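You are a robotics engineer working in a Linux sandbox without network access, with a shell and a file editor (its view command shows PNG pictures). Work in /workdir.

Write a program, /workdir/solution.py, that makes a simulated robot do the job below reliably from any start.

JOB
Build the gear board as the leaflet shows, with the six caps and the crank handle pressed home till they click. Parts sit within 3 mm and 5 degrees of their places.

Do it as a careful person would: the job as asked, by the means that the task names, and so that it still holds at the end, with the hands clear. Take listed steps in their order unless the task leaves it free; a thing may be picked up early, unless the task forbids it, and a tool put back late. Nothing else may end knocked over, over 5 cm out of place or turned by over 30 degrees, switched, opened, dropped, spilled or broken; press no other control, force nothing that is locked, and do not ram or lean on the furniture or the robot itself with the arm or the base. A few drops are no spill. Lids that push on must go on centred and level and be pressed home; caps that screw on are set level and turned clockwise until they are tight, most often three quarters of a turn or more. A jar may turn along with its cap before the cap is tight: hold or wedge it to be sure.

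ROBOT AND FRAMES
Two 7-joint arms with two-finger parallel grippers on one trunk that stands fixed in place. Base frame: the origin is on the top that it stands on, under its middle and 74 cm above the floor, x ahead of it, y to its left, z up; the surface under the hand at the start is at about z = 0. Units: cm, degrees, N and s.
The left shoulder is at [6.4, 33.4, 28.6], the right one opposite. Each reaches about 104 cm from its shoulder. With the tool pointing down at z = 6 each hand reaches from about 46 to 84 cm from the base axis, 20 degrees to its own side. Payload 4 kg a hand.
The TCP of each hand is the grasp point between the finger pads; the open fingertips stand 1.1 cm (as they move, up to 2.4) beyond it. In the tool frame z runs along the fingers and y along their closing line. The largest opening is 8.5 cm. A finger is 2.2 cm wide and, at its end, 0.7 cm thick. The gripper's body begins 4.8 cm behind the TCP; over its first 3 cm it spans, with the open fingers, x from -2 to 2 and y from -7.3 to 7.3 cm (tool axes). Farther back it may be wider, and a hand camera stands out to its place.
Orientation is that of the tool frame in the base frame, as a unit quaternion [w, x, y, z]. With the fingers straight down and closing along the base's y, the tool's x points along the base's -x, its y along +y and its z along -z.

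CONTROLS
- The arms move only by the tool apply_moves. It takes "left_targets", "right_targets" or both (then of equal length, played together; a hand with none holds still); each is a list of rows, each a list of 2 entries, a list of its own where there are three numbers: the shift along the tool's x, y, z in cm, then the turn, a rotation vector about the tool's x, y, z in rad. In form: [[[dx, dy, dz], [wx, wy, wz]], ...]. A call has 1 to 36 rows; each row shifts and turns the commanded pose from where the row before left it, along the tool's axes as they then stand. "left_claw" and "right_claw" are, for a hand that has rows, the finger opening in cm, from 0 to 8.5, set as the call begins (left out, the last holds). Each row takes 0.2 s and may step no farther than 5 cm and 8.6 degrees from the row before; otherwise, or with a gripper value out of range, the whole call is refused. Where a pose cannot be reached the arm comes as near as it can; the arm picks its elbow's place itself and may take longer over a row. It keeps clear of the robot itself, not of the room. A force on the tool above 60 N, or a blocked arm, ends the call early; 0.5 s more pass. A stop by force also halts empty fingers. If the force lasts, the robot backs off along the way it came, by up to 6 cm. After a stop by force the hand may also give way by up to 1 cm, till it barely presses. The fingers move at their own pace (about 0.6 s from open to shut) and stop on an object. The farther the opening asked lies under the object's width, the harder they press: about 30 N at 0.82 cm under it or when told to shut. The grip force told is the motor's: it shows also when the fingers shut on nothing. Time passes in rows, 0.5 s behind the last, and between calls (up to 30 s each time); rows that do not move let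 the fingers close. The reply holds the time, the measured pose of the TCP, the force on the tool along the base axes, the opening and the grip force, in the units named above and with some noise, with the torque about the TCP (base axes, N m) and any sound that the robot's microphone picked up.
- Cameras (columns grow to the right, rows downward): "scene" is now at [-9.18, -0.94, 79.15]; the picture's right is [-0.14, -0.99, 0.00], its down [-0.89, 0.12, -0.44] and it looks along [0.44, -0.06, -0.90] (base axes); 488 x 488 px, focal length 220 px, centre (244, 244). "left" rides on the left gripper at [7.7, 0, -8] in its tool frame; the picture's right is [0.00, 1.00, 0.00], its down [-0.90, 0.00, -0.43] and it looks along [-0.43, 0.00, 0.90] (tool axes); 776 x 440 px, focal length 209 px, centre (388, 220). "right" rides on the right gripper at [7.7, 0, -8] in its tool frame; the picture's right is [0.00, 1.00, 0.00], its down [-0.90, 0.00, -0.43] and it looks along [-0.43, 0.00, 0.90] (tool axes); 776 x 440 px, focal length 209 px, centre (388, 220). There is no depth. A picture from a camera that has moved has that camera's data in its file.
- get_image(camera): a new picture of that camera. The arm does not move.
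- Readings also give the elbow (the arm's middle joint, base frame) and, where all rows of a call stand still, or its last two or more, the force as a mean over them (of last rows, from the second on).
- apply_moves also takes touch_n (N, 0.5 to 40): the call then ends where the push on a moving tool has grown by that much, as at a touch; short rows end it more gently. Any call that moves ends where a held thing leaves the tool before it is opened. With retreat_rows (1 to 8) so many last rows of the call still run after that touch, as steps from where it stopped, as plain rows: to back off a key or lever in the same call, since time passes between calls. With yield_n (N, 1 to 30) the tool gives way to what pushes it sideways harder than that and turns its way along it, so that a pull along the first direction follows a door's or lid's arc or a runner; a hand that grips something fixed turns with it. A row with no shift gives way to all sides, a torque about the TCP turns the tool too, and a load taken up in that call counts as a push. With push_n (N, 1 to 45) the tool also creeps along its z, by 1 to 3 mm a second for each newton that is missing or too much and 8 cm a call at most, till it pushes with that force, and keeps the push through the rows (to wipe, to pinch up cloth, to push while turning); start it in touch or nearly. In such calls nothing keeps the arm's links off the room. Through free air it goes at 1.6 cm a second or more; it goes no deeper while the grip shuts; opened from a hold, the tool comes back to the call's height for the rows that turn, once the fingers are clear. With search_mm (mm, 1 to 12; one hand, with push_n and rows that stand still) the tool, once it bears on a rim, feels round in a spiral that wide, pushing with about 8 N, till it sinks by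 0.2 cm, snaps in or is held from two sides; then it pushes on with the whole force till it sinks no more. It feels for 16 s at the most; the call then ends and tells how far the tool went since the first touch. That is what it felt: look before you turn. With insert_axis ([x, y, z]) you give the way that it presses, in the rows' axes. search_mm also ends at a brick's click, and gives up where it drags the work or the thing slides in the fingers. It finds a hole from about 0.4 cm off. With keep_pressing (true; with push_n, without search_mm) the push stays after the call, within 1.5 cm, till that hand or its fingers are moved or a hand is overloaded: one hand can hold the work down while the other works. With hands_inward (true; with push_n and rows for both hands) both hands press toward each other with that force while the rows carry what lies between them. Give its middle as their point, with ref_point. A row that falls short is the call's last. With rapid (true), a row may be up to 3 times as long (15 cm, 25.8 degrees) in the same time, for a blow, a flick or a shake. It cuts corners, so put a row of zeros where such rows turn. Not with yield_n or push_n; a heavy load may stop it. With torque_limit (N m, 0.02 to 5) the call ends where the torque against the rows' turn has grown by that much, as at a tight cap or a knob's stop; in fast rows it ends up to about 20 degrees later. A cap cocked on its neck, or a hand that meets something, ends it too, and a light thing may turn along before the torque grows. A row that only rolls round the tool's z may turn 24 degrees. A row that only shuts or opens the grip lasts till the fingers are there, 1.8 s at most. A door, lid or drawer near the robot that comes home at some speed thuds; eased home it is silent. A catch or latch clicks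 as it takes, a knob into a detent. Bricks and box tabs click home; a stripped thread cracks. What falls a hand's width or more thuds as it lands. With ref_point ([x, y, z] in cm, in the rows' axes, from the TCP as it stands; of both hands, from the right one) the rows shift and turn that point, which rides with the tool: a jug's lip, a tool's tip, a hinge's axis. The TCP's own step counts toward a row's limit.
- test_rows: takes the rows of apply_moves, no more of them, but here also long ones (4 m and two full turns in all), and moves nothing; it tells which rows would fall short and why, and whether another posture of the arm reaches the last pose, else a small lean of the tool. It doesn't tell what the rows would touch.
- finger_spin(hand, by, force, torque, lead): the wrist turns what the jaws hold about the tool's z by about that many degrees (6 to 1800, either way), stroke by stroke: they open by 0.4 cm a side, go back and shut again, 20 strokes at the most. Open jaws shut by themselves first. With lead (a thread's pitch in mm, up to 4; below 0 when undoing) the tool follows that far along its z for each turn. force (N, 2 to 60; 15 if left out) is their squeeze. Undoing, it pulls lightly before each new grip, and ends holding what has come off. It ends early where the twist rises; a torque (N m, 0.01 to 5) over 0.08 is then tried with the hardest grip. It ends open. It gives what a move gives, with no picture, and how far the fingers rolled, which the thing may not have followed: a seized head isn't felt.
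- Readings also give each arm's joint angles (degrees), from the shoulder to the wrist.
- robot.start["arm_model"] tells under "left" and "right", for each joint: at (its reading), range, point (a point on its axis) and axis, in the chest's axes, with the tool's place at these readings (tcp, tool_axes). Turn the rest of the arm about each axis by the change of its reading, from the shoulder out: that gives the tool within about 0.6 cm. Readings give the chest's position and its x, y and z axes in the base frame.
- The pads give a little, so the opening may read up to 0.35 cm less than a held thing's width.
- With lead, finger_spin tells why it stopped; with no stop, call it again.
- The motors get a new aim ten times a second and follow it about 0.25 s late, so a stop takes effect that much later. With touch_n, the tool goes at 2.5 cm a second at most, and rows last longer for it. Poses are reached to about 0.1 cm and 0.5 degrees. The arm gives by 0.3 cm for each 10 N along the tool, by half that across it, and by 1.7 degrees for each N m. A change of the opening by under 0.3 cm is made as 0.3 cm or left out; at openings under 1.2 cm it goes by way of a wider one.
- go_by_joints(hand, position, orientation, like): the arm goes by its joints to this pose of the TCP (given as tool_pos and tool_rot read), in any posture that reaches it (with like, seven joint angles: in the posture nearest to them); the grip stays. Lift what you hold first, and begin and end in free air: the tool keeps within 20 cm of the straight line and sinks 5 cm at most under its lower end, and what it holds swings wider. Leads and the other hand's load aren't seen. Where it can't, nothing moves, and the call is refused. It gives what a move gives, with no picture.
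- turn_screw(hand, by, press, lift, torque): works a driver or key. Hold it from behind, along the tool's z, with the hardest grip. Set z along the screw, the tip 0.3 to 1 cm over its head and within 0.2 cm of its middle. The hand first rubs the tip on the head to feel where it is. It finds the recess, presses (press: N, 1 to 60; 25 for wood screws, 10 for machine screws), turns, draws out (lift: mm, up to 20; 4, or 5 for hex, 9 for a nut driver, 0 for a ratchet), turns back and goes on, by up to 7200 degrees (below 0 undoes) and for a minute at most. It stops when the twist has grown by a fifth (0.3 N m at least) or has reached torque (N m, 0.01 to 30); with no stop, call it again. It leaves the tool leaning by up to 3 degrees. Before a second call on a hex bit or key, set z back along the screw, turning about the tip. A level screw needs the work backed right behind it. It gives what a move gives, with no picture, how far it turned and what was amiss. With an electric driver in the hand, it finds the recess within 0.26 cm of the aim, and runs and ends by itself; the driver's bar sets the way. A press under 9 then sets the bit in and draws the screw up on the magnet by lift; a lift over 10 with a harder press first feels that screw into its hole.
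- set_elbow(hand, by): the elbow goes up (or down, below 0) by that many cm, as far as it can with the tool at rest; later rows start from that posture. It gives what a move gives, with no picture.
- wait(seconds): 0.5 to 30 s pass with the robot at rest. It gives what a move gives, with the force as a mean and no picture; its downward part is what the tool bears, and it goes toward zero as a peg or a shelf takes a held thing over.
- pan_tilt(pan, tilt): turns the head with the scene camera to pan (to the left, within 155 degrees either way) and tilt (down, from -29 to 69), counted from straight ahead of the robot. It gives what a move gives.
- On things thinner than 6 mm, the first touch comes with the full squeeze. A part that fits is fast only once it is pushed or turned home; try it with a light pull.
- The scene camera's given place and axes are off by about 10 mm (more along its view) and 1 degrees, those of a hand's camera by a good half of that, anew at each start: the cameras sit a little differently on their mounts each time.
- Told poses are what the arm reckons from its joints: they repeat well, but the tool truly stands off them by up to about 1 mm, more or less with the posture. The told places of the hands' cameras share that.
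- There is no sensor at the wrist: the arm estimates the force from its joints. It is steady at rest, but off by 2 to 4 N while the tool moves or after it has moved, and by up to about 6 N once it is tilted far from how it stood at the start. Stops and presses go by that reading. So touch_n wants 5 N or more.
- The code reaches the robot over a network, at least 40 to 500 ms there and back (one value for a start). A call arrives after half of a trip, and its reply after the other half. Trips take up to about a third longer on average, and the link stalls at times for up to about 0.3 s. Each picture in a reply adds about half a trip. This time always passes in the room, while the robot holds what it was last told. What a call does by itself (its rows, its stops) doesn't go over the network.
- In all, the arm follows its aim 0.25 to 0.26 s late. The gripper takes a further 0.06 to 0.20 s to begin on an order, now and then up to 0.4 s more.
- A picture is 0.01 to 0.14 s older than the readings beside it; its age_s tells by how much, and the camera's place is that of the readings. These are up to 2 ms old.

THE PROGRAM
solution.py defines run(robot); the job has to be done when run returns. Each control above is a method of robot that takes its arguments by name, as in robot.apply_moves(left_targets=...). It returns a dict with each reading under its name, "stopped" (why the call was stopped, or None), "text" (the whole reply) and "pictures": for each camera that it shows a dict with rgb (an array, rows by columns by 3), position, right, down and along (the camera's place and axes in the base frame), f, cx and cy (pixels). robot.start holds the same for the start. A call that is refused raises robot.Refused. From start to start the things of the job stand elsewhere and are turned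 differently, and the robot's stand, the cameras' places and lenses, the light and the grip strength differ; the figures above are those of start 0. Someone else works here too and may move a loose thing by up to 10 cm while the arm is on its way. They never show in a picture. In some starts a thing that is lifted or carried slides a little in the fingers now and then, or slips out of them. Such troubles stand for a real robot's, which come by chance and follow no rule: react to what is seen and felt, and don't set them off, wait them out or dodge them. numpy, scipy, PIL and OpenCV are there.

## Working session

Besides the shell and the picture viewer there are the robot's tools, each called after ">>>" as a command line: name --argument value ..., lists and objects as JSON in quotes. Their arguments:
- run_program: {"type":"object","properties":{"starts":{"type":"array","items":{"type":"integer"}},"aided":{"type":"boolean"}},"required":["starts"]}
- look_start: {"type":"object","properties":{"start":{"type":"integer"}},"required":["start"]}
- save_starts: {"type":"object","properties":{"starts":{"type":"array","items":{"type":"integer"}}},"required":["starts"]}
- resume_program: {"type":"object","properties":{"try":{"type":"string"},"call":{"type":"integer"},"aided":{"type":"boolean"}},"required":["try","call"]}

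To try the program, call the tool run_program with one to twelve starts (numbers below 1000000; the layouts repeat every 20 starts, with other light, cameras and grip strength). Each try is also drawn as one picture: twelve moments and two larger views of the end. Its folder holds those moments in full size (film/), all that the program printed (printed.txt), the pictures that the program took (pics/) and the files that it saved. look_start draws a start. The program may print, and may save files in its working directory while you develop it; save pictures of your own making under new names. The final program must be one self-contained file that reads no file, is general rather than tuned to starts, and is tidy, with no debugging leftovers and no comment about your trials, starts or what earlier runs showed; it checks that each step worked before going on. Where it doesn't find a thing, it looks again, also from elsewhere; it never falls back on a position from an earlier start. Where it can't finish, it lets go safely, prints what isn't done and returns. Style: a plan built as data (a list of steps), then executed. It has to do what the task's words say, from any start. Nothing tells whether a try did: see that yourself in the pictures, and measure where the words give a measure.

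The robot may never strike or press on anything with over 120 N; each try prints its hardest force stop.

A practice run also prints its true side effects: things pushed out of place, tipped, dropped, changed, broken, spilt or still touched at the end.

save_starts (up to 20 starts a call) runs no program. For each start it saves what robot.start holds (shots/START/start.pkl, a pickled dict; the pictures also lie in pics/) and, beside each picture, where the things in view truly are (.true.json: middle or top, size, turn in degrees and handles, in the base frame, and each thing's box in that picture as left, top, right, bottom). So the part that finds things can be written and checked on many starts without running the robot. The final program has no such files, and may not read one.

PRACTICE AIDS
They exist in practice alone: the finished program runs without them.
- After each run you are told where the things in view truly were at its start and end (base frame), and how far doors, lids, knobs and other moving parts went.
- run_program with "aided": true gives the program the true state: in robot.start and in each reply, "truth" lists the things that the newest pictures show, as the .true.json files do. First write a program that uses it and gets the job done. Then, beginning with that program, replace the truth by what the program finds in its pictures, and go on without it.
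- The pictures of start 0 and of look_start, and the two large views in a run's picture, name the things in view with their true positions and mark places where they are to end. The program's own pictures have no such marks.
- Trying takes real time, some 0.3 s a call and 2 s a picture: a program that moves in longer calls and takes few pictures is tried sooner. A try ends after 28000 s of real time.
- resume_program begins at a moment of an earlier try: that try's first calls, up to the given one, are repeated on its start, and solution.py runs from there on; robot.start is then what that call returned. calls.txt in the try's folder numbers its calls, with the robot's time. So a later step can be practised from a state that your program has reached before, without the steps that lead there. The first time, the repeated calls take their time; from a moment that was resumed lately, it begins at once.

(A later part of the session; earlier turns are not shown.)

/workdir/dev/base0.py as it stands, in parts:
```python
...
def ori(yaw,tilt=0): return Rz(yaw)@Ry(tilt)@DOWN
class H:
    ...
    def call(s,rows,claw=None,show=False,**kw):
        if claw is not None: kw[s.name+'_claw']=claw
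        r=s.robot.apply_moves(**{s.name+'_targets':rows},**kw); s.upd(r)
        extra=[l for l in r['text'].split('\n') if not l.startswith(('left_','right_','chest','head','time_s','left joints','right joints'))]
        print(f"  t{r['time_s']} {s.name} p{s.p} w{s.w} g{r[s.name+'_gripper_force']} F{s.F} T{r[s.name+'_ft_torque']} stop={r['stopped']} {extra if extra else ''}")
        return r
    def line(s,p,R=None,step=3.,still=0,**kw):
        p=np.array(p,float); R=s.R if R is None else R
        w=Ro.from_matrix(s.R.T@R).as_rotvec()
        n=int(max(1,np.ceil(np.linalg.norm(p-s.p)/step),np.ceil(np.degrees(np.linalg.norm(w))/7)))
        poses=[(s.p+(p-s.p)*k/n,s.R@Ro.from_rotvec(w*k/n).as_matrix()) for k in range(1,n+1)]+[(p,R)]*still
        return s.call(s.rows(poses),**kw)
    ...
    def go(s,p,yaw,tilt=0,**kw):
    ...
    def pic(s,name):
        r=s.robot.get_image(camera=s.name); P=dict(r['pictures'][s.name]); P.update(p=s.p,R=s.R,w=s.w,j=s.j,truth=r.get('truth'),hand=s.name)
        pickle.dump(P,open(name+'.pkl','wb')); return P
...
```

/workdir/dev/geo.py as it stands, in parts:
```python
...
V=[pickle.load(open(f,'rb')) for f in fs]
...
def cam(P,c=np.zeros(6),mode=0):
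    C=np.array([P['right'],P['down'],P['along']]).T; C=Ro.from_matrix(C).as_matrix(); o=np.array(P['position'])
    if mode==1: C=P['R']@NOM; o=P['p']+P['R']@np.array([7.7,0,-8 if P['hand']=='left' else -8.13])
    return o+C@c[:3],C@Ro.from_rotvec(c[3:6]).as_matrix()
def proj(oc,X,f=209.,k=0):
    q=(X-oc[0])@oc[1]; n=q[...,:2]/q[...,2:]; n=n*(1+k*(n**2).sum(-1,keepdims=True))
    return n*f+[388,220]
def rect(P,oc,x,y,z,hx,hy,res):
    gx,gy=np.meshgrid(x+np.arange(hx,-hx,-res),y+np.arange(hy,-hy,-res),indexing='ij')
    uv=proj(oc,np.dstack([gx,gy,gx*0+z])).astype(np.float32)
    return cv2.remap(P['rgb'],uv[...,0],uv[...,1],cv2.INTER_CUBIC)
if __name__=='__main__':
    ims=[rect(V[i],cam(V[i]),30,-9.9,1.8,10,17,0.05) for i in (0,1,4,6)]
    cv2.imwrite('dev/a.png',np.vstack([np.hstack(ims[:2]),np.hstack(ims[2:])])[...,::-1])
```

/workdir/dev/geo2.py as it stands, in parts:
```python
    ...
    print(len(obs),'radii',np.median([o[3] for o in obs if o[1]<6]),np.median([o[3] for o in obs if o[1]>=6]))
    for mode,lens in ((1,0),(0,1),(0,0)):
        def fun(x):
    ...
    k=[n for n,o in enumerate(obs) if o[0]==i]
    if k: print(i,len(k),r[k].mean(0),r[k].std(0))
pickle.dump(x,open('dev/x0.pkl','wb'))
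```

```bash
cd /workdir; echo $PYTHONPATH; python3 dev/geo2.py
```

```text
104 radii 1.0531977994623511 0.5296059624377031
1 0 rms 0.24878926785350086 med 0.13992769950505135 [(array([ 0.454, -0.245,  0.276]), array([ 0.124, -0.267, -0.503])), (array([-0.003, -0.096,  0.865]), array([0.164, 0.053, 0.096]))] [  2.355   3.    209.     -0.   ]
0 1 rms 0.39686954887036396 med 0.16836835132519923 [(array([ 0.431, -0.221,  0.236]), array([ 0.336, -0.22 , -0.505])), (array([-0.017, -0.154,  0.825]), array([0.42 , 0.2  , 0.139]))] [  2.298   3.    209.519   0.002]
0 0 rms 0.40797495505343495 med 0.1556471171120961 [(array([ 0.427, -0.227,  0.294]), array([ 0.31 , -0.208, -0.508])), (array([-0.017, -0.186,  0.886]), array([0.314, 0.207, 0.141]))] [  2.309   3.    209.      0.   ]
97 radii 1.0273734904103753 0.5176079994629441
1 0 rms 0.23393497466443028 med 0.13021927074672135 [(array([ 0.45 , -0.241,  0.281]), array([ 0.133, -0.258, -0.49 ])), (array([-0.033, -0.104,  0.878]), array([0.157, 0.153, 0.195]))] [  2.358   3.    209.      0.   ]
0 1 rms 0.36541662389613155 med 0.15488411890430598 [(array([ 0.429, -0.223,  0.274]), array([ 0.321, -0.208, -0.478])), (array([ 0.061, -0.175,  0.808]), array([ 0.335, -0.059,  0.177]))] [  2.312   3.    208.965   0.002]
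0 0 rms 0.36871619171454084 med 0.14406918490010412 [(array([ 0.428, -0.229,  0.288]), array([ 0.299, -0.208, -0.482])), (array([ 0.06 , -0.18 ,  0.821]), array([ 0.316, -0.051,  0.169]))] [  2.319   3.    209.      0.   ]
[[ -2.33    9.768   2.319]
 [  2.217   5.683   2.319]
 [ -0.181   1.184   2.319]
 [  3.258  -3.224   2.319]
 [ -0.848  -5.799   2.319]
 [ -2.427 -10.669   2.319]] [[-0.137 -0.061]
 [-0.116 -0.09 ]
 [-0.045  0.054]
 [-0.08  -0.024]
 [-0.136  0.053]
 [-0.086 -0.144]]
[6.112 5.098 5.59  4.847 5.119]
0 6 [0.081 0.063] [0.142 0.07 ]
1 5 [0.116 0.136] [0.106 0.043]
2 6 [0.008 0.133] [0.184 0.065]
3 5 [ 0.059 -0.141] [0.085 0.072]
4 5 [-0.34  -0.072] [0.038 0.067]
5 5 [-0.033  0.113] [0.093 0.066]
6 6 [-0.243  0.037] [0.071 0.05 ]
7 6 [0.359 0.016] [0.096 0.043]
8 4 [-0.253 -0.312] [0.018 0.16 ]
9 6 [0.292 0.099] [0.11  0.031]
10 5 [-0.134 -0.213] [0.212 0.193]
11 2 [ 0.538 -0.095] [0.099 0.076]
12 2 [-0.466  0.16 ] [0.088 0.036]
13 2 [-0.374  0.006] [0.049 0.22 ]
14 1 [ 0.108 -0.014] [0. 0.]
15 2 [ 0.116 -0.224] [0.1   0.017]
16 2 [ 0.112 -0.074] [0.017 0.023]
17 2 [0.076 0.042] [0.047 0.007]
18 2 [0.067 0.123] [0.012 0.057]
19 2 [0.461 0.336] [0.013 0.171]
20 1 [-0.284 -0.109] [0. 0.]
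21 1 [0.066 0.218] [0. 0.]
22 1 [-0.637 -0.178] [0. 0.]
26 1 [-0.   -0.08] [0. 0.]
27 6 [-0.024 -0.12 ] [0.131 0.111]
28 5 [ 0.124 -0.403] [0.123 0.165]
29 2 [-0.167  0.025] [0.089 0.049]
30 4 [0.045 2.003] [0.559 0.155]
```

```bash
cd /workdir; sed -i 's/for mode,lens in ((1,0),(0,1),(0,0)):/for mode,lens in ((0,0),(1,0)):/; s/oc=cam(P,cs\[P\[.hand.\]\])$/oc=cam(P,cs[P["hand"]],1)/' dev/geo2.py; sed -i 's/if k: print(i,len(k),r\[k\].mean(0),r\[k\].std(0))/if k: a,b=cam(V[i]),cam(V[i],mode=1); print(i,len(k),r[k].mean(0),r[k].std(0),"|",a[0]-b[0],Ro.from_matrix(a[1]@b[1].T).as_rotvec(degrees=True))/' dev/geo2.py; python3 dev/geo2.py
```

```text
104 radii 1.0532375644182892 0.5312059165963358
0 0 rms 0.4081185624948339 med 0.15393599096123012 [(array([ 0.427, -0.227,  0.294]), array([ 0.31 , -0.207, -0.508])), (array([-0.017, -0.186,  0.886]), array([0.314, 0.206, 0.141]))] [  2.309   3.    209.      0.   ]
1 0 rms 0.2487657915162525 med 0.13901094451432527 [(array([ 0.454, -0.245,  0.276]), array([ 0.124, -0.266, -0.502])), (array([-0.003, -0.096,  0.865]), array([0.164, 0.053, 0.096]))] [  2.355   3.    209.     -0.   ]
98 radii 1.0271757042173184 0.5182201376681349
0 0 rms 0.3896616511578977 med 0.15644858880796164 [(array([ 0.426, -0.23 ,  0.288]), array([ 0.296, -0.203, -0.486])), (array([ 0.061, -0.143,  0.824]), array([ 0.41 , -0.059,  0.172]))] [  2.316   3.    209.      0.   ]
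1 0 rms 0.24173177735714757 med 0.1430500751178556 [(array([ 0.449, -0.244,  0.28 ]), array([ 0.126, -0.256, -0.49 ])), (array([-0.043, -0.088,  0.881]), array([0.201, 0.167, 0.208]))] [  2.355   3.    209.      0.   ]
[[ -2.29    9.849   2.355]
 [  2.262   5.759   2.355]
 [ -0.133   1.258   2.355]
 [  3.311  -3.15    2.355]
 [ -0.793  -5.717   2.355]
 [ -2.374 -10.576   2.355]] [[-0.104 -0.01 ]
 [-0.079 -0.032]
 [ 0.068  0.023]
 [-0.051  0.032]
 [-0.034 -0.005]
 [-0.06  -0.064]]
[6.119 5.099 5.594 4.84  5.11 ]
0 6 [0.102 0.127] [0.106 0.054] | [-0.026 -0.04  -0.035] [-0.09  -0.087 -0.006]
1 5 [-0.015 -0.005] [0.11  0.099] | [-0.036 -0.066 -0.018] [-0.059 -0.014  0.014]
2 6 [-0.242  0.197] [0.148 0.125] | [ 0.    -0.076 -0.01 ] [-0.071  0.04   0.029]
3 5 [0.342 0.035] [0.15  0.089] | [-0.007 -0.04  -0.037] [-0.143 -0.047  0.038]
4 5 [-0.437 -0.263] [0.133 0.097] | [-0.038 -0.027  0.003] [-0.116  0.02   0.004]
5 5 [-0.157 -0.133] [0.152 0.084] | [-0.032 -0.04  -0.019] [-0.063  0.075 -0.038]
6 6 [0.12 0.03] [0.091 0.074] | [-0.054 -0.041 -0.005] [-0.216  0.067  0.003]
7 6 [-0.069  0.1  ] [0.073 0.133] | [-0.037  0.006  0.014] [-0.158  0.154 -0.089]
8 4 [ 0.159 -0.197] [0.035 0.128] | [-0.05   0.01  -0.015] [-0.121  0.163 -0.041]
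9 6 [0.232 0.021] [0.114 0.08 ] | [-0.037  0.001 -0.024] [-0.21  -0.073 -0.086]
10 5 [0.022 0.065] [0.147 0.051] | [-0.008 -0.005  0.004] [-0.1   -0.117  0.039]
11 2 [ 0.059 -0.009] [0.122 0.054] | [-0.001 -0.016 -0.004] [-0.178 -0.01   0.019]
12 2 [-0.072 -0.27 ] [0.044 0.   ] | [-0.046 -0.007  0.005] [-0.069 -0.041  0.018]
13 2 [-0.147  0.189] [0.031 0.043] | [-0.039 -0.007  0.012] [-0.076  0.068 -0.019]
14 1 [ 0.301 -0.08 ] [0. 0.] | [-0.064 -0.012 -0.008] [-0.283 -0.005  0.04 ]
15 2 [0.068 0.034] [0.175 0.098] | [ 0.021 -0.009  0.013] [-0.077  0.068 -0.056]
16 2 [-0.09  -0.099] [0.07  0.026] | [ 0.009 -0.016 -0.014] [-0.161  0.057 -0.013]
17 2 [ 0.078 -0.11 ] [0.115 0.022] | [-0.021 -0.002 -0.029] [-0.202 -0.027  0.002]
18 2 [-0.048  0.209] [0.042 0.074] | [-0.011  0.01  -0.027] [-0.184 -0.082 -0.05 ]
19 2 [0.096 0.091] [0.109 0.065] | [ 0.036  0.077 -0.013] [-0.057  0.047 -0.056]
20 1 [-0.053  0.102] [0. 0.] | [0.017 0.093 0.002] [-0.187 -0.046  0.015]
21 1 [-0.177  0.095] [0. 0.] | [ 0.012  0.064 -0.011] [-0.101 -0.063 -0.057]
22 1 [ 0.122 -0.149] [0. 0.] | [-0.007  0.104 -0.001] [-0.117 -0.12  -0.016]
26 1 [-0.152 -0.185] [0. 0.] | [ 0.003  0.078 -0.012] [-0.173 -0.058  0.013]
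27 6 [ 0.244 -0.076] [0.096 0.136] | [ 0.044  0.05  -0.047] [0.012 0.023 0.093]
28 5 [ 0.176 -0.228] [0.061 0.053] | [0.07  0.1   0.009] [-0.156  0.119  0.011]
29 2 [-0.004 -0.32 ] [0.002 0.019] | [ 0.028  0.026 -0.027] [-0.116  0.006 -0.035]
30 5 [-0.619  0.628] [0.326 0.085] | [ 0.017  0.046 -0.025] [-0.119  0.101  0.031]
```

```bash
cd /workdir; cat > dev/geo3.py <<'E'
from geo import *
x=pickle.load(open('dev/x0.pkl','rb')); cs=dict(left=x[:6],right=x[6:12]); W=x[12:24].reshape(6,2); G=x[24:36].reshape(6,2)
OC=[cam(P,cs[P['hand']],1) for P in V]
def grid(im,res,x0,y0,step=.5,flip=1):
    im=im.copy(); h,w=im.shape[:2]
    for v in np.arange(-10,10,step):
        c=int(round((v-x0)/res)); 
        if 0<=c<w: im[::6,c]=(255,255,0) if v%1==0 else (0,0,0)
        r=int(round((y0-v)/res))
        if 0<=r<h:
            im[r,::6]=(255,255,0) if v%1==0 else (0,0,0)
            if v%1==0: cv2.putText(im,str(int(v)),(0,r),0,.5,(255,0,255),1)
    return im
def side(i,c,hw=2.,z0=-.5,z1=7,res=.0125):
    oc=OC[i]; d=np.r_[c-oc[0][:2],0]; el=np.degrees(np.arctan2(oc[0][2]-3,np.linalg.norm(d))); d/=np.linalg.norm(d); s=np.cross([0,0,1],d)
    zz,ss=np.meshgrid(np.arange(z1,z0,-res),np.arange(-hw,hw,res),indexing='ij')
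    X=np.r_[c,0]+ss[...,None]*s+zz[...,None]*np.array([0,0,1.]); uv=proj(oc,X).astype(np.float32)
    print(i,'elev',el)
    return grid(cv2.remap(V[i]['rgb'],uv[...,0],uv[...,1],cv2.INTER_CUBIC),res,-hw,z1)
if __name__=='__main__':
    top=[grid(rect(V[i],OC[i],*G[j],1.4,4.8,4.8,.02)[:480,:480],.02,-4.8,4.8) for i,j in ((11,0),(15,1),(20,2),(16,3))]
    cr=np.array([40.4,-47.4])
    sd=[side(1,W[5]),side(16,W[1]),side(20,cr),side(21,cr),side(21,np.array([34.9,-47.5])),side(1,G[3])]
    cv2.imwrite('dev/a.png',np.vstack([np.hstack(top),np.hstack(sd)])[...,::-1])
E
python3 dev/geo3.py
```

```text
1 elev 40.33538403737235
16 elev 32.01539584907386
20 elev 49.4418396068606
21 elev 36.78239336863229
21 elev 42.6007165094195
1 elev 36.273215845323726
```

View /workdir/dev/a.png

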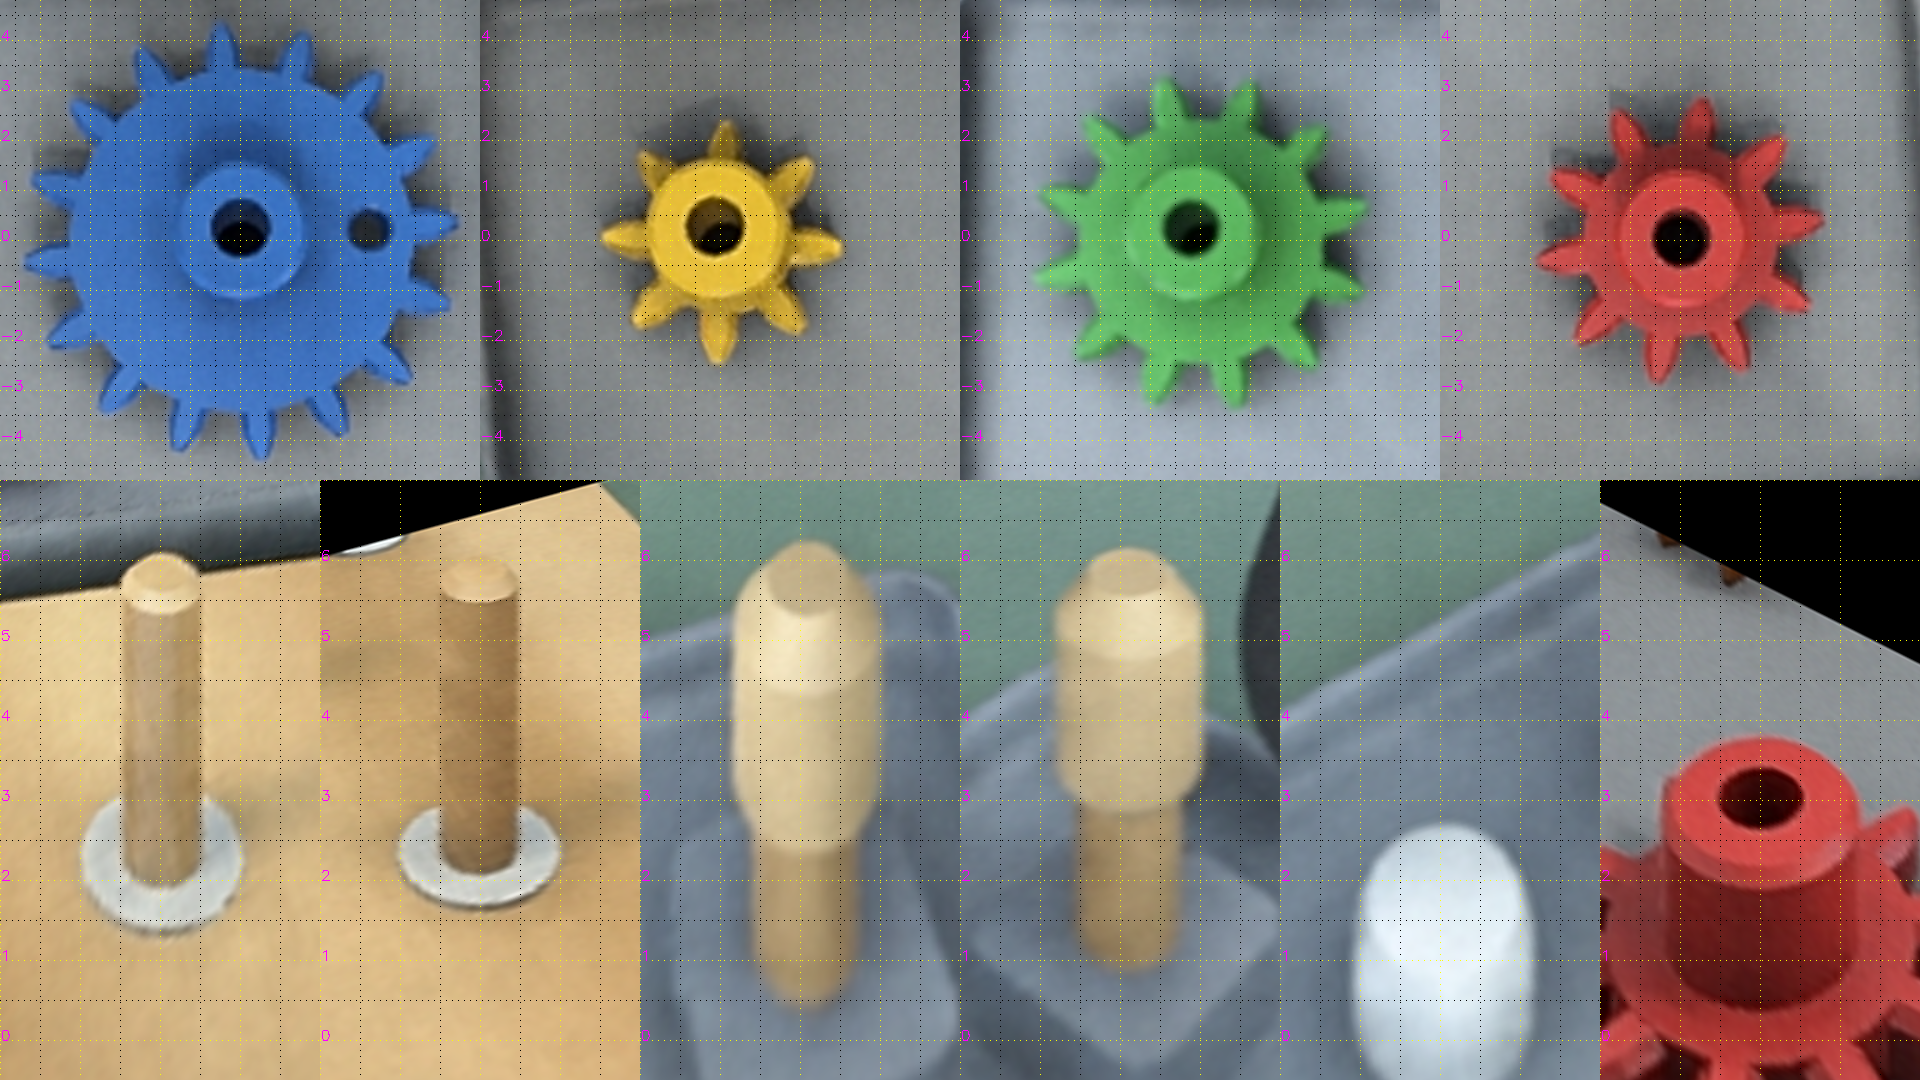

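```bash
cd /workdir; cat > dev/geo4.py <<'E'
from geo3 import *
im=np.hstack([cv2.resize(V[i]['rgb'][::-1,::-1],None,fx=1.3,fy=1.3) for i in (31,32)])
cv2.imwrite('dev/a.png',im[...,::-1])
E
python3 dev/geo4.py
```

```text
(no output)
```

View /workdir/dev/a.png

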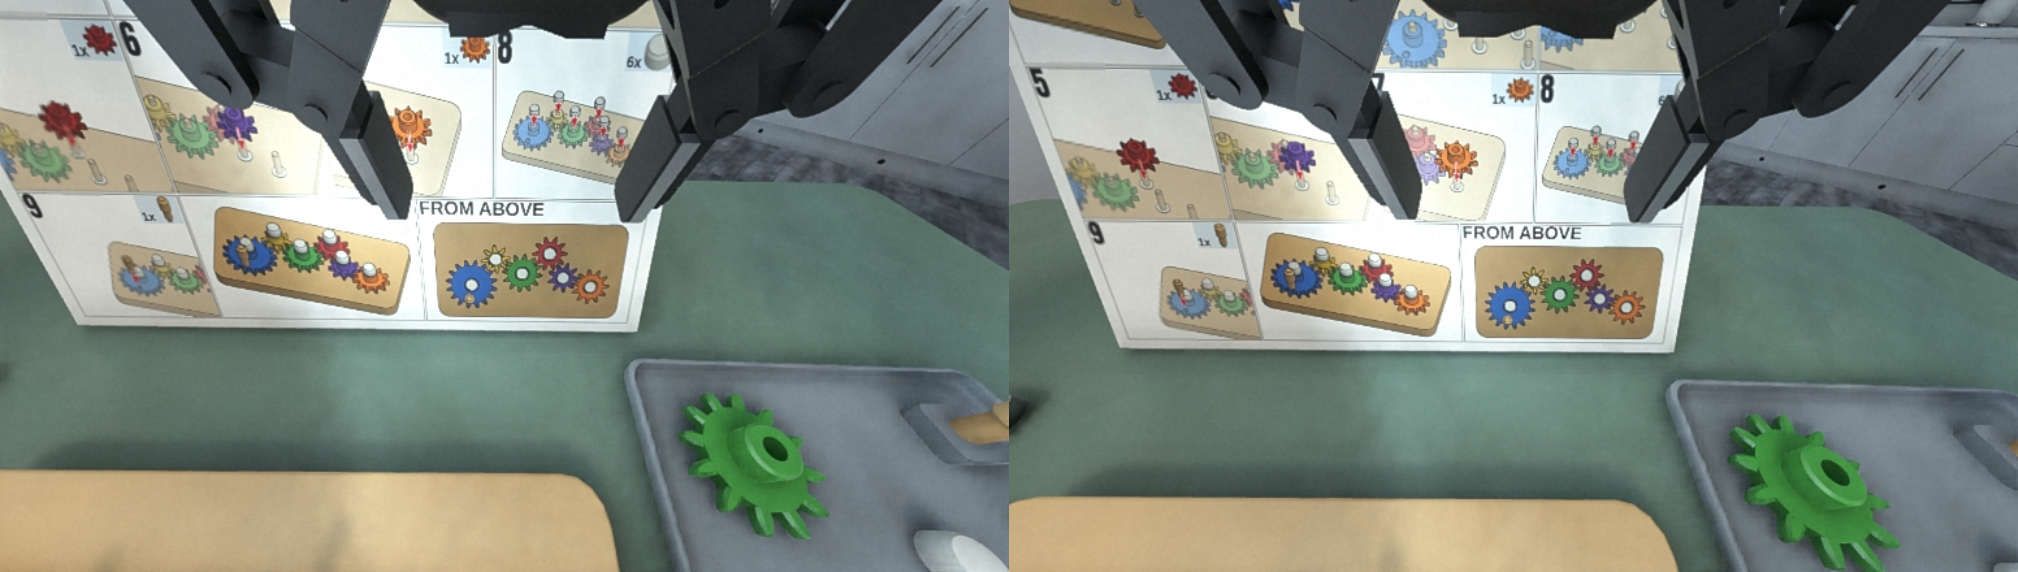

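```bash
cd /workdir; cat > dev/geo4.py <<'E'
from geo3 import *
from scipy.ndimage import label,center_of_mass
I=np.ascontiguousarray(V[31]['rgb'][::-1,::-1])
g=np.array([[471,285],[495.5,259],[522,273],[550,254],[563,277],[591,287]])/1.3
Wb=W-[29.95,-9.9]
res=.02
def topix(p): return np.c_[(17-p[:,1])/res,(9.5-p[:,0])/res]
Z=cv2.resize(I,None,fx=8,fy=8,interpolation=cv2.INTER_CUBIC)
m=(Z.min(2)>165); lab,n=label(m); pts=[]
for p in g:
    l=lab[int(p[1]*8+3),int(p[0]*8+3)]; c=center_of_mass(lab==l); pts.append([(c[1]-3.5)/8,(c[0]-3.5)/8]); print((lab==l).sum())
pts=np.array(pts)
# leaflet plane: slanted, from its bounding box
oc=OC[31]; uv=np.c_[775-pts[:,0],439-pts[:,1]]
def back(uv,x):
    d=np.c_[(uv-[388,220])/209,np.ones(len(uv))]@oc[1].T; a=x[0]; n=np.array([-np.sin(a),0,np.cos(a)]); o=np.array([47.4,0,0])
    X=oc[0]+d*((o-oc[0])@n/(d@n))[:,None]; return np.c_[(X-o)@[np.cos(a),0,np.sin(a)],X[:,1]]
f=lambda x:((back(uv,x)-x[1:3])*x[3]-Wb).ravel()
r=least_squares(f,[1,4,-20,2.5]); print(r.x,np.degrees(r.x[0]),r.fun)
gu=np.array([[u,v] for u in (280,340,400) for v in (200,230,260)],float)
Hh,_=cv2.findHomography(gu,topix((back(gu,r.x)-r.x[1:3])*r.x[3]))
im=cv2.warpPerspective(V[31]['rgb'],Hh,(1700,950),flags=cv2.INTER_LANCZOS4)
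for p in topix(Wb): cv2.drawMarker(im,tuple(int(v) for v in p),(255,0,255),cv2.MARKER_CROSS,20)
for a in (160,170,180):
    q=topix(Wb[:1]+4.8*np.array([[np.cos(np.radians(a)),np.sin(np.radians(a))]]))[0]; cv2.line(im,tuple(int(v) for v in topix(Wb)[0]),tuple(int(v) for v in q),(255,255,0),1)
cv2.imwrite('dev/a.png',im[...,::-1]); np.save('dev/leaf.npy',im)
# tooth phases
J=im.astype(float)
for j,(N,name) in enumerate(zip((16,8,12,10,9,11),'blue yellow green red purple orange'.split())):
    th=np.linspace(0,2*np.pi,720,endpoint=False); acc=0
    for rr in N/4+np.array([-.1,0,.1,.2]):
        p=topix(Wb[j]+rr*np.c_[np.cos(th),np.sin(th)]); acc=acc+map_coordinates(J[...,1],[p[:,1],p[:,0]],order=1)
    z=((acc-acc.mean())*np.exp(1j*N*th)).mean(); print(name,abs(z),(np.degrees(np.angle(-z))/N)%(360/N),360/N)
E
python3 dev/geo4.py
```

```text
3117
3236
2916
3307
2770
2517
[  1.047   4.828 -22.52    2.368] 59.96745620058047 [-0.009 -0.01  -0.01   0.014 -0.009  0.001  0.028 -0.012 -0.003 -0.006  0.003  0.013]
blue 95.82670758878945 12.499744589845534 22.5
yellow 14.664284973155027 4.422457056867388 45.0
green 61.04767925836334 23.896068847962802 30.0
red 71.74259445516778 18.64611665076487 36.0
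purple 69.86194950849261 26.582967619568507 40.0
orange 61.97513378390692 11.051033276974254 32.72727272727273
```

View /workdir/dev/a.png

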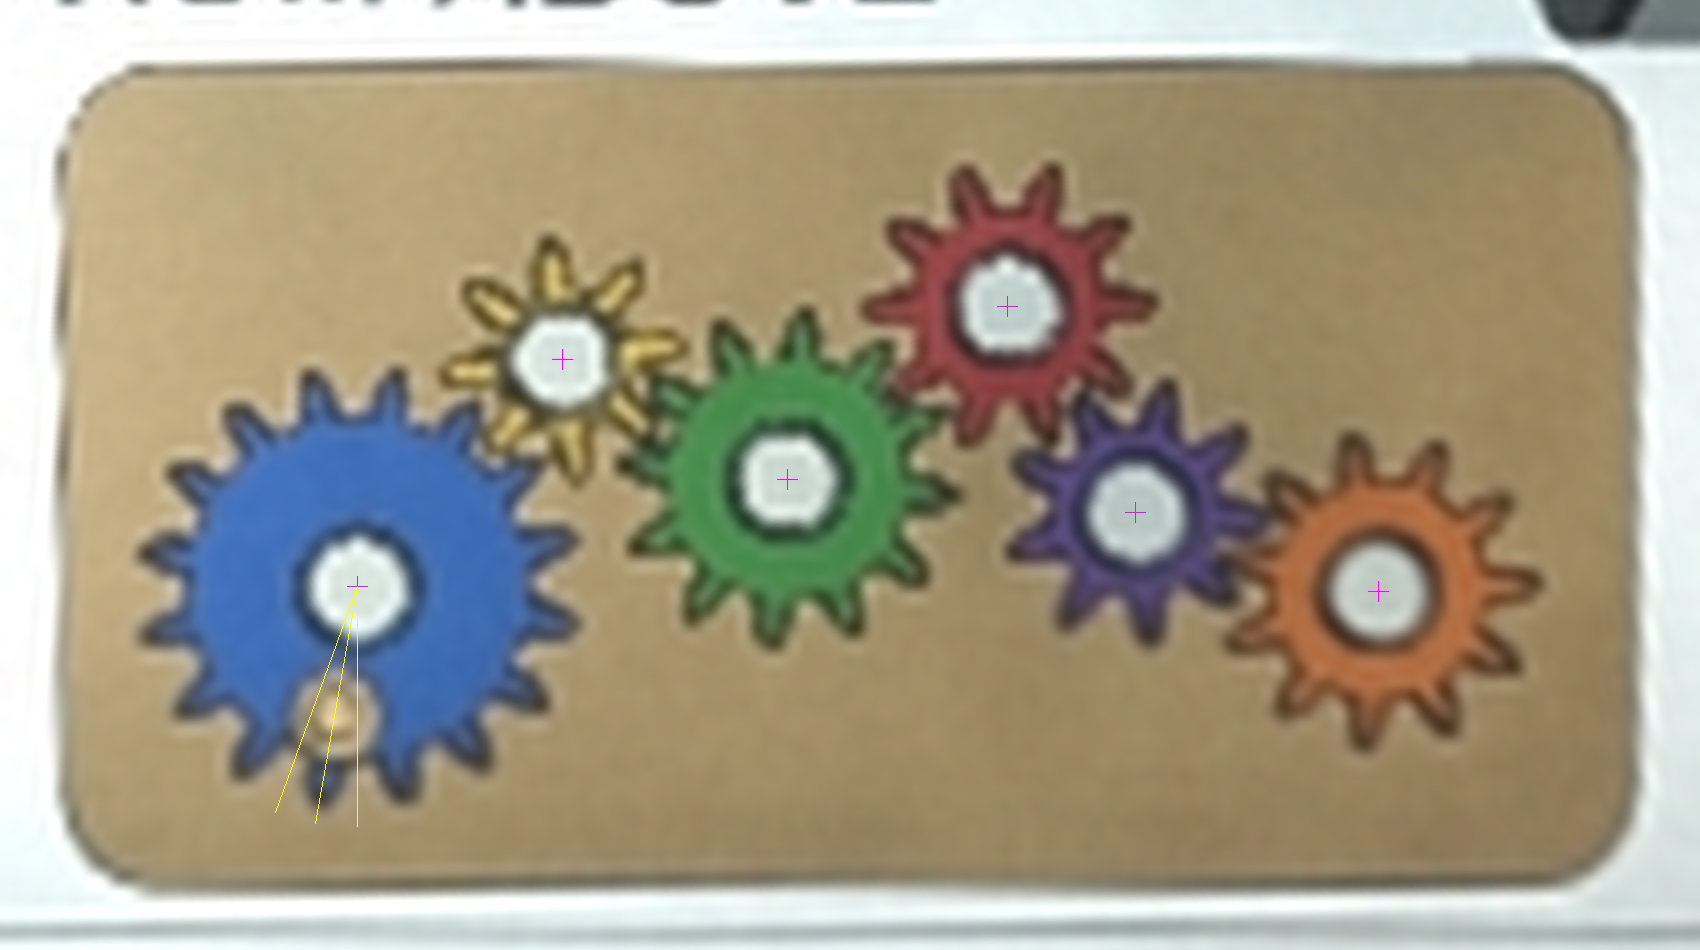

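```bash
cd /workdir; cat dev/base0.py - > solution.py <<'E'
W=np.array([[-2.29,9.849],[2.262,5.759],[-0.133,1.258],[3.311,-3.15],[-0.793,-5.717],[-2.374,-10.576]])+[30,-9.9]
def run(robot):
    L,R=H(robot,'left'),H(robot,'right')
    def still(h,n=2,**kw): return h.call([[[0,0,0],[0,0,0]]]*n,**kw)
    def tr(h,name,tag):
        P=h.pic(tag); print('   TRUTH',[(t['centre'],t['yaw'],t['tilt'],t['foot_top_z']) for t in P['truth'] if t['name']==name])
    L.go((36.5,18.5,14),86); still(L); still(L); still(L)
    for d in ([.05,0,0],[.05,0,0],[-.05,0,0],[-.05,0,0],[0,.1,0],[0,-.1,0]): L.call([[d,[0,0,0]]]+[[[0,0,0],[0,0,0]]]*2)
    L.go((36.5,18.5,8),86,claw=4.5); still(L)
    L.line((36.5,18.5,4.1),ori(86),step=1,still=2); tr(L,'blue gear','a0')
    still(L,4,claw=1.5); tr(L,'blue gear','a1')
    L.line((36.5,18.5,10.5),ori(86),step=1.5,still=2); tr(L,'blue gear','a2')
    L.go((*W[0],10.5),-20); still(L); L.line((*W[0],10.0),ori(-20),still=2); tr(L,'blue gear','a3')
    L.line((*W[0],5.5),ori(-20),step=.3,touch_n=6); tr(L,'blue gear','a4'); still(L); 
    still(L,3,claw=4); tr(L,'blue gear','a5')
    L.line((*W[0],12),step=1.5,still=2);  tr(L,'blue gear','a6')
    L.go((34,25,20),10)
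    c=np.array([34.9,-47.5]); R.go((*c,10),20,claw=4); still(R)
    R.line((*c,3.2),ori(20),step=1,still=2); tr(R,'peg cap','b0')
    still(R,4,claw=1.2); tr(R,'peg cap','b1')
    R.line((*c,10),ori(20),step=1.5,still=2); tr(R,'peg cap','b2')
    R.go((*W[0],10),90); still(R); R.line((*W[0],9.5),ori(90),still=2); tr(R,'peg cap','b3')
    R.line((*W[0],7.5),ori(90),step=.1,touch_n=6); still(R); tr(R,'peg cap','b4')
    still(R,8,push_n=15); tr(R,'peg cap','b5')
    still(R,8,push_n=25); tr(R,'peg cap','b6')
    still(R,8,push_n=35); tr(R,'peg cap','b7')
    still(R,3,claw=4)
    R.line((*W[0],12),step=1.5,still=2);  tr(R,'peg cap','b8')
    c=np.array([40.45,-47.35]);R.go((*c,12),20); still(R)
    R.line((*c,5.8),ori(20),step=1,still=2); tr(R,'crank handle','c0')
    still(R,4,claw=0.8); tr(R,'crank handle','c1')
    R.line((*c,13),ori(20),step=1,still=2); tr(R,'crank handle','c2')
    c=W[0]+2.6*np.array([np.cos(np.radians(170)),np.sin(np.radians(170))])
    R.go((*c,13),170); still(R); tr(R,'crank handle','c3');R.line((*c,9.5),ori(170),step=1,still=2); tr(R,'crank handle','c4')
    R.line((*c,7.),ori(170),step=.1,touch_n=6); still(R); tr(R,'crank handle','c5')
    still(R,8,push_n=15); tr(R,'crank handle','c6')
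    still(R,8,push_n=25); tr(R,'crank handle','c7')
    still(R,8,push_n=35); tr(R,'crank handle','c8')
    still(R,3,claw=4)
    R.line((*c,14),step=1.5,still=2);  tr(R,'crank handle','c9')
E
```

```text
(no output)
```

>>> run_program --starts '[0]' --aided true

```text
start 0: the program ran to its end; ended at 110 s after 79 calls; force stops 0; side effects: none; picture: runs/004_start0/film.png
truly, at the start (base frame, cm): gear board middle [30.0, -9.9, 3.0], turned -90.0 degrees; blue gear middle [36.6, 18.5, 1.7], turned -84.0 degrees; yellow gear middle [36.0, 29.7, 1.7], turned -47.0 degrees; green gear middle [39.2, -34.3, 1.7], turned -17.0 degrees; red gear middle [24.7, 16.3, 1.7], turned 27.0 degrees; purple gear middle [26.3, -33.8, 1.7], turned 57.0 degrees; orange gear middle [24.1, 27.9, 1.7], turned 101.0 degrees; peg cap middle [23.9, -41.5, 1.2], turned -136.0 degrees; peg cap middle [23.7, -47.3, 1.2], turned -136.0 degrees; peg cap middle [29.5, -41.6, 1.2], turned -136.0 degrees; peg cap middle [29.3, -47.4, 1.2], turned -136.0 degrees; peg cap middle [35.1, -41.7, 1.2], turned -136.0 degrees; peg cap middle [34.9, -47.5, 1.2], turned -136.0 degrees; crank handle middle [40.4, -47.4, 3.3], turned -136.0 degrees; leaflet middle [57.0, -9.9, 13.3], turned -90.0 degrees; grey cap tray middle [32.1, -40.2, 0.8], turned -91.0 degrees
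truly, at the end (base frame, cm): gear board middle [30.0, -9.9, 3.0], turned -90.0 degrees; blue gear middle [27.8, -0.1, 3.7], turned 167.0 degrees; yellow gear middle [36.0, 29.7, 1.7], turned -47.0 degrees; green gear middle [39.2, -34.3, 1.7], turned -17.0 degrees; red gear middle [24.7, 16.3, 1.7], turned 27.0 degrees; purple gear middle [26.3, -33.8, 1.7], turned 57.0 degrees; orange gear middle [24.1, 27.9, 1.7], turned 101.0 degrees; peg cap middle [23.9, -41.5, 1.2], turned -136.0 degrees; peg cap middle [23.7, -47.3, 1.2], turned -136.0 degrees; peg cap middle [29.5, -41.6, 1.2], turned -136.0 degrees; peg cap middle [29.3, -47.4, 1.2], turned -136.0 degrees; peg cap middle [35.1, -41.7, 1.2], turned -136.0 degrees; peg cap middle [27.8, -0.1, 6.0], turned -69.0 degrees; crank handle middle [25.3, 0.5, 5.3], turned 15.0 degrees; grey gear tray middle [30.1, 22.9, 0.7], turned -84.0 degrees; leaflet middle [57.0, -9.9, 13.3], turned -90.0 degrees
.8])]
  t75.4 right p[ 40.47 -47.32  12.2 ] w4.0 g0.1 F[ 1.8 -0.7  0.5] T[0.12, 0.16, 0.13] stop=None 
     err [0.02 0.03 0.2 ] [-0.06   0.338  0.149] [-1.5, 25.3, 28.4, 116.4, -17.1, 42.6, -119.6]
  t77.1 right p[ 40.45 -47.41  12.21] w4.0 g0.1 F[ 1.6 -0.5  0.4] T[0.07, 0.12, 0.15] stop=None 
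  t79.5 right p[ 40.42 -47.33   5.74] w4.0 g0.1 F[ 1.  -0.4  1.1] T[0.09, 0.08, 0.15] stop=None 
   TRUTH [([40.4, -47.4, 3.3], -136.0, 0, [0.6, 5.9])]
  t81.4 right p[ 40.42 -47.33   5.76] w1.77 g24.5 F[ 0.6 -0.4  1.5] T[0.12, 0.04, 0.13] stop=None 
   TRUTH [([40.4, -47.3, 3.3], -136.0, 0, [0.6, 5.9])]
  t84.1 right p[ 40.44 -47.33  12.97] w1.77 g24.5 F[0.2 0.8 1.2] T[-0.03, -0.11, 0.11] stop=None 
   TRUTH [([40.4, -47.3, 10.5], -136.0, 0, [7.8, 13.1])]
  t89.0 right p[25.06  0.34 13.01] w1.77 g24.2 F[0.3 0.1 0.7] T[0.08, -0.13, 0.08] stop=None 
     err [-0.089 -0.06   0.01 ] [-0.114  0.01   0.13 ] [47.9, 25.2, -16.4, 112.8, 10.0, 43.5, -80.0]
  t90.0 right p[25.08  0.34 13.02] w1.77 g24.2 F[0.4 0.1 0.5] T[0.06, -0.14, 0.08] stop=None 
   TRUTH [([25.1, 0.3, 10.5], 14.0, 0, [7.9, 13.2])]
  t92.0 right p[25.12  0.39  9.54] w1.77 g23.8 F[ 0.  -0.4  1. ] T[-0.02, -0.07, 0.14] stop=None 
   TRUTH [([25.1, 0.4, 7.0], 14.0, 0, [4.4, 9.7])]
  t97.2 right p[25.2   0.52  7.78] w1.77 g24.8 F[0.  0.6 2.4] T[-0.11, -0.03, 0.17] stop=stopped in row 22 (right hand): the force on the tool changed by as much as was asked; the commanded pose now lies on the row's line, as far along as the tool got ["stopped in row 22 (right hand): the force on the tool changed by as much as was asked; the commanded pose now lies on the row's line, as far along as the tool got"]
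  t98.1 right p[25.17  0.39  7.8 ] w1.77 g24.0 F[-0.2  0.7  2.2] T[-0.07, -0.07, 0.15] stop=None 
   TRUTH [([25.2, 0.4, 5.3], 14.0, 0, [2.6, 7.9])]
  t100.5 right p[25.21  0.52  7.64] w1.77 g23.8 F[-1.8 -1.3 15.5] T[-0.13, -0.06, 0.17] stop=None 
   TRUTH [([25.2, 0.5, 5.2], 13.0, 1, [2.5, 7.9])]
  t102.8 right p[25.2   0.53  6.6 ] w1.72 g22.8 F[-0.5 -1.8 18.2] T[-0.13, -0.09, 0.21] stop=None 
   TRUTH [([25.2, 0.5, 5.2], 13.0, 2, [2.5, 7.9])]
  t105.1 right p[25.21  0.55  5.74] w1.72 g22.6 F[-2.1 -5.4 33.9] T[-0.31, -0.16, 0.1] stop=None 
   TRUTH [([25.2, 0.5, 5.2], 13.0, 3, [2.5, 7.9])]
  t107.3 right p[25.22  0.58  5.77] w4.0 g0.0 F[0.9 0.  1.7] T[0.07, 0.03, 0.09] stop=None 
  t109.5 right p[25.17  0.22 12.54] w4.0 g0.0 F[0.2 0.4 0.8] T[0.01, 0.04, 0.06] stop=None 
   TRUTH [([25.3, 0.5, 5.3], 15.0, 0, [2.6, 7.9])]
```

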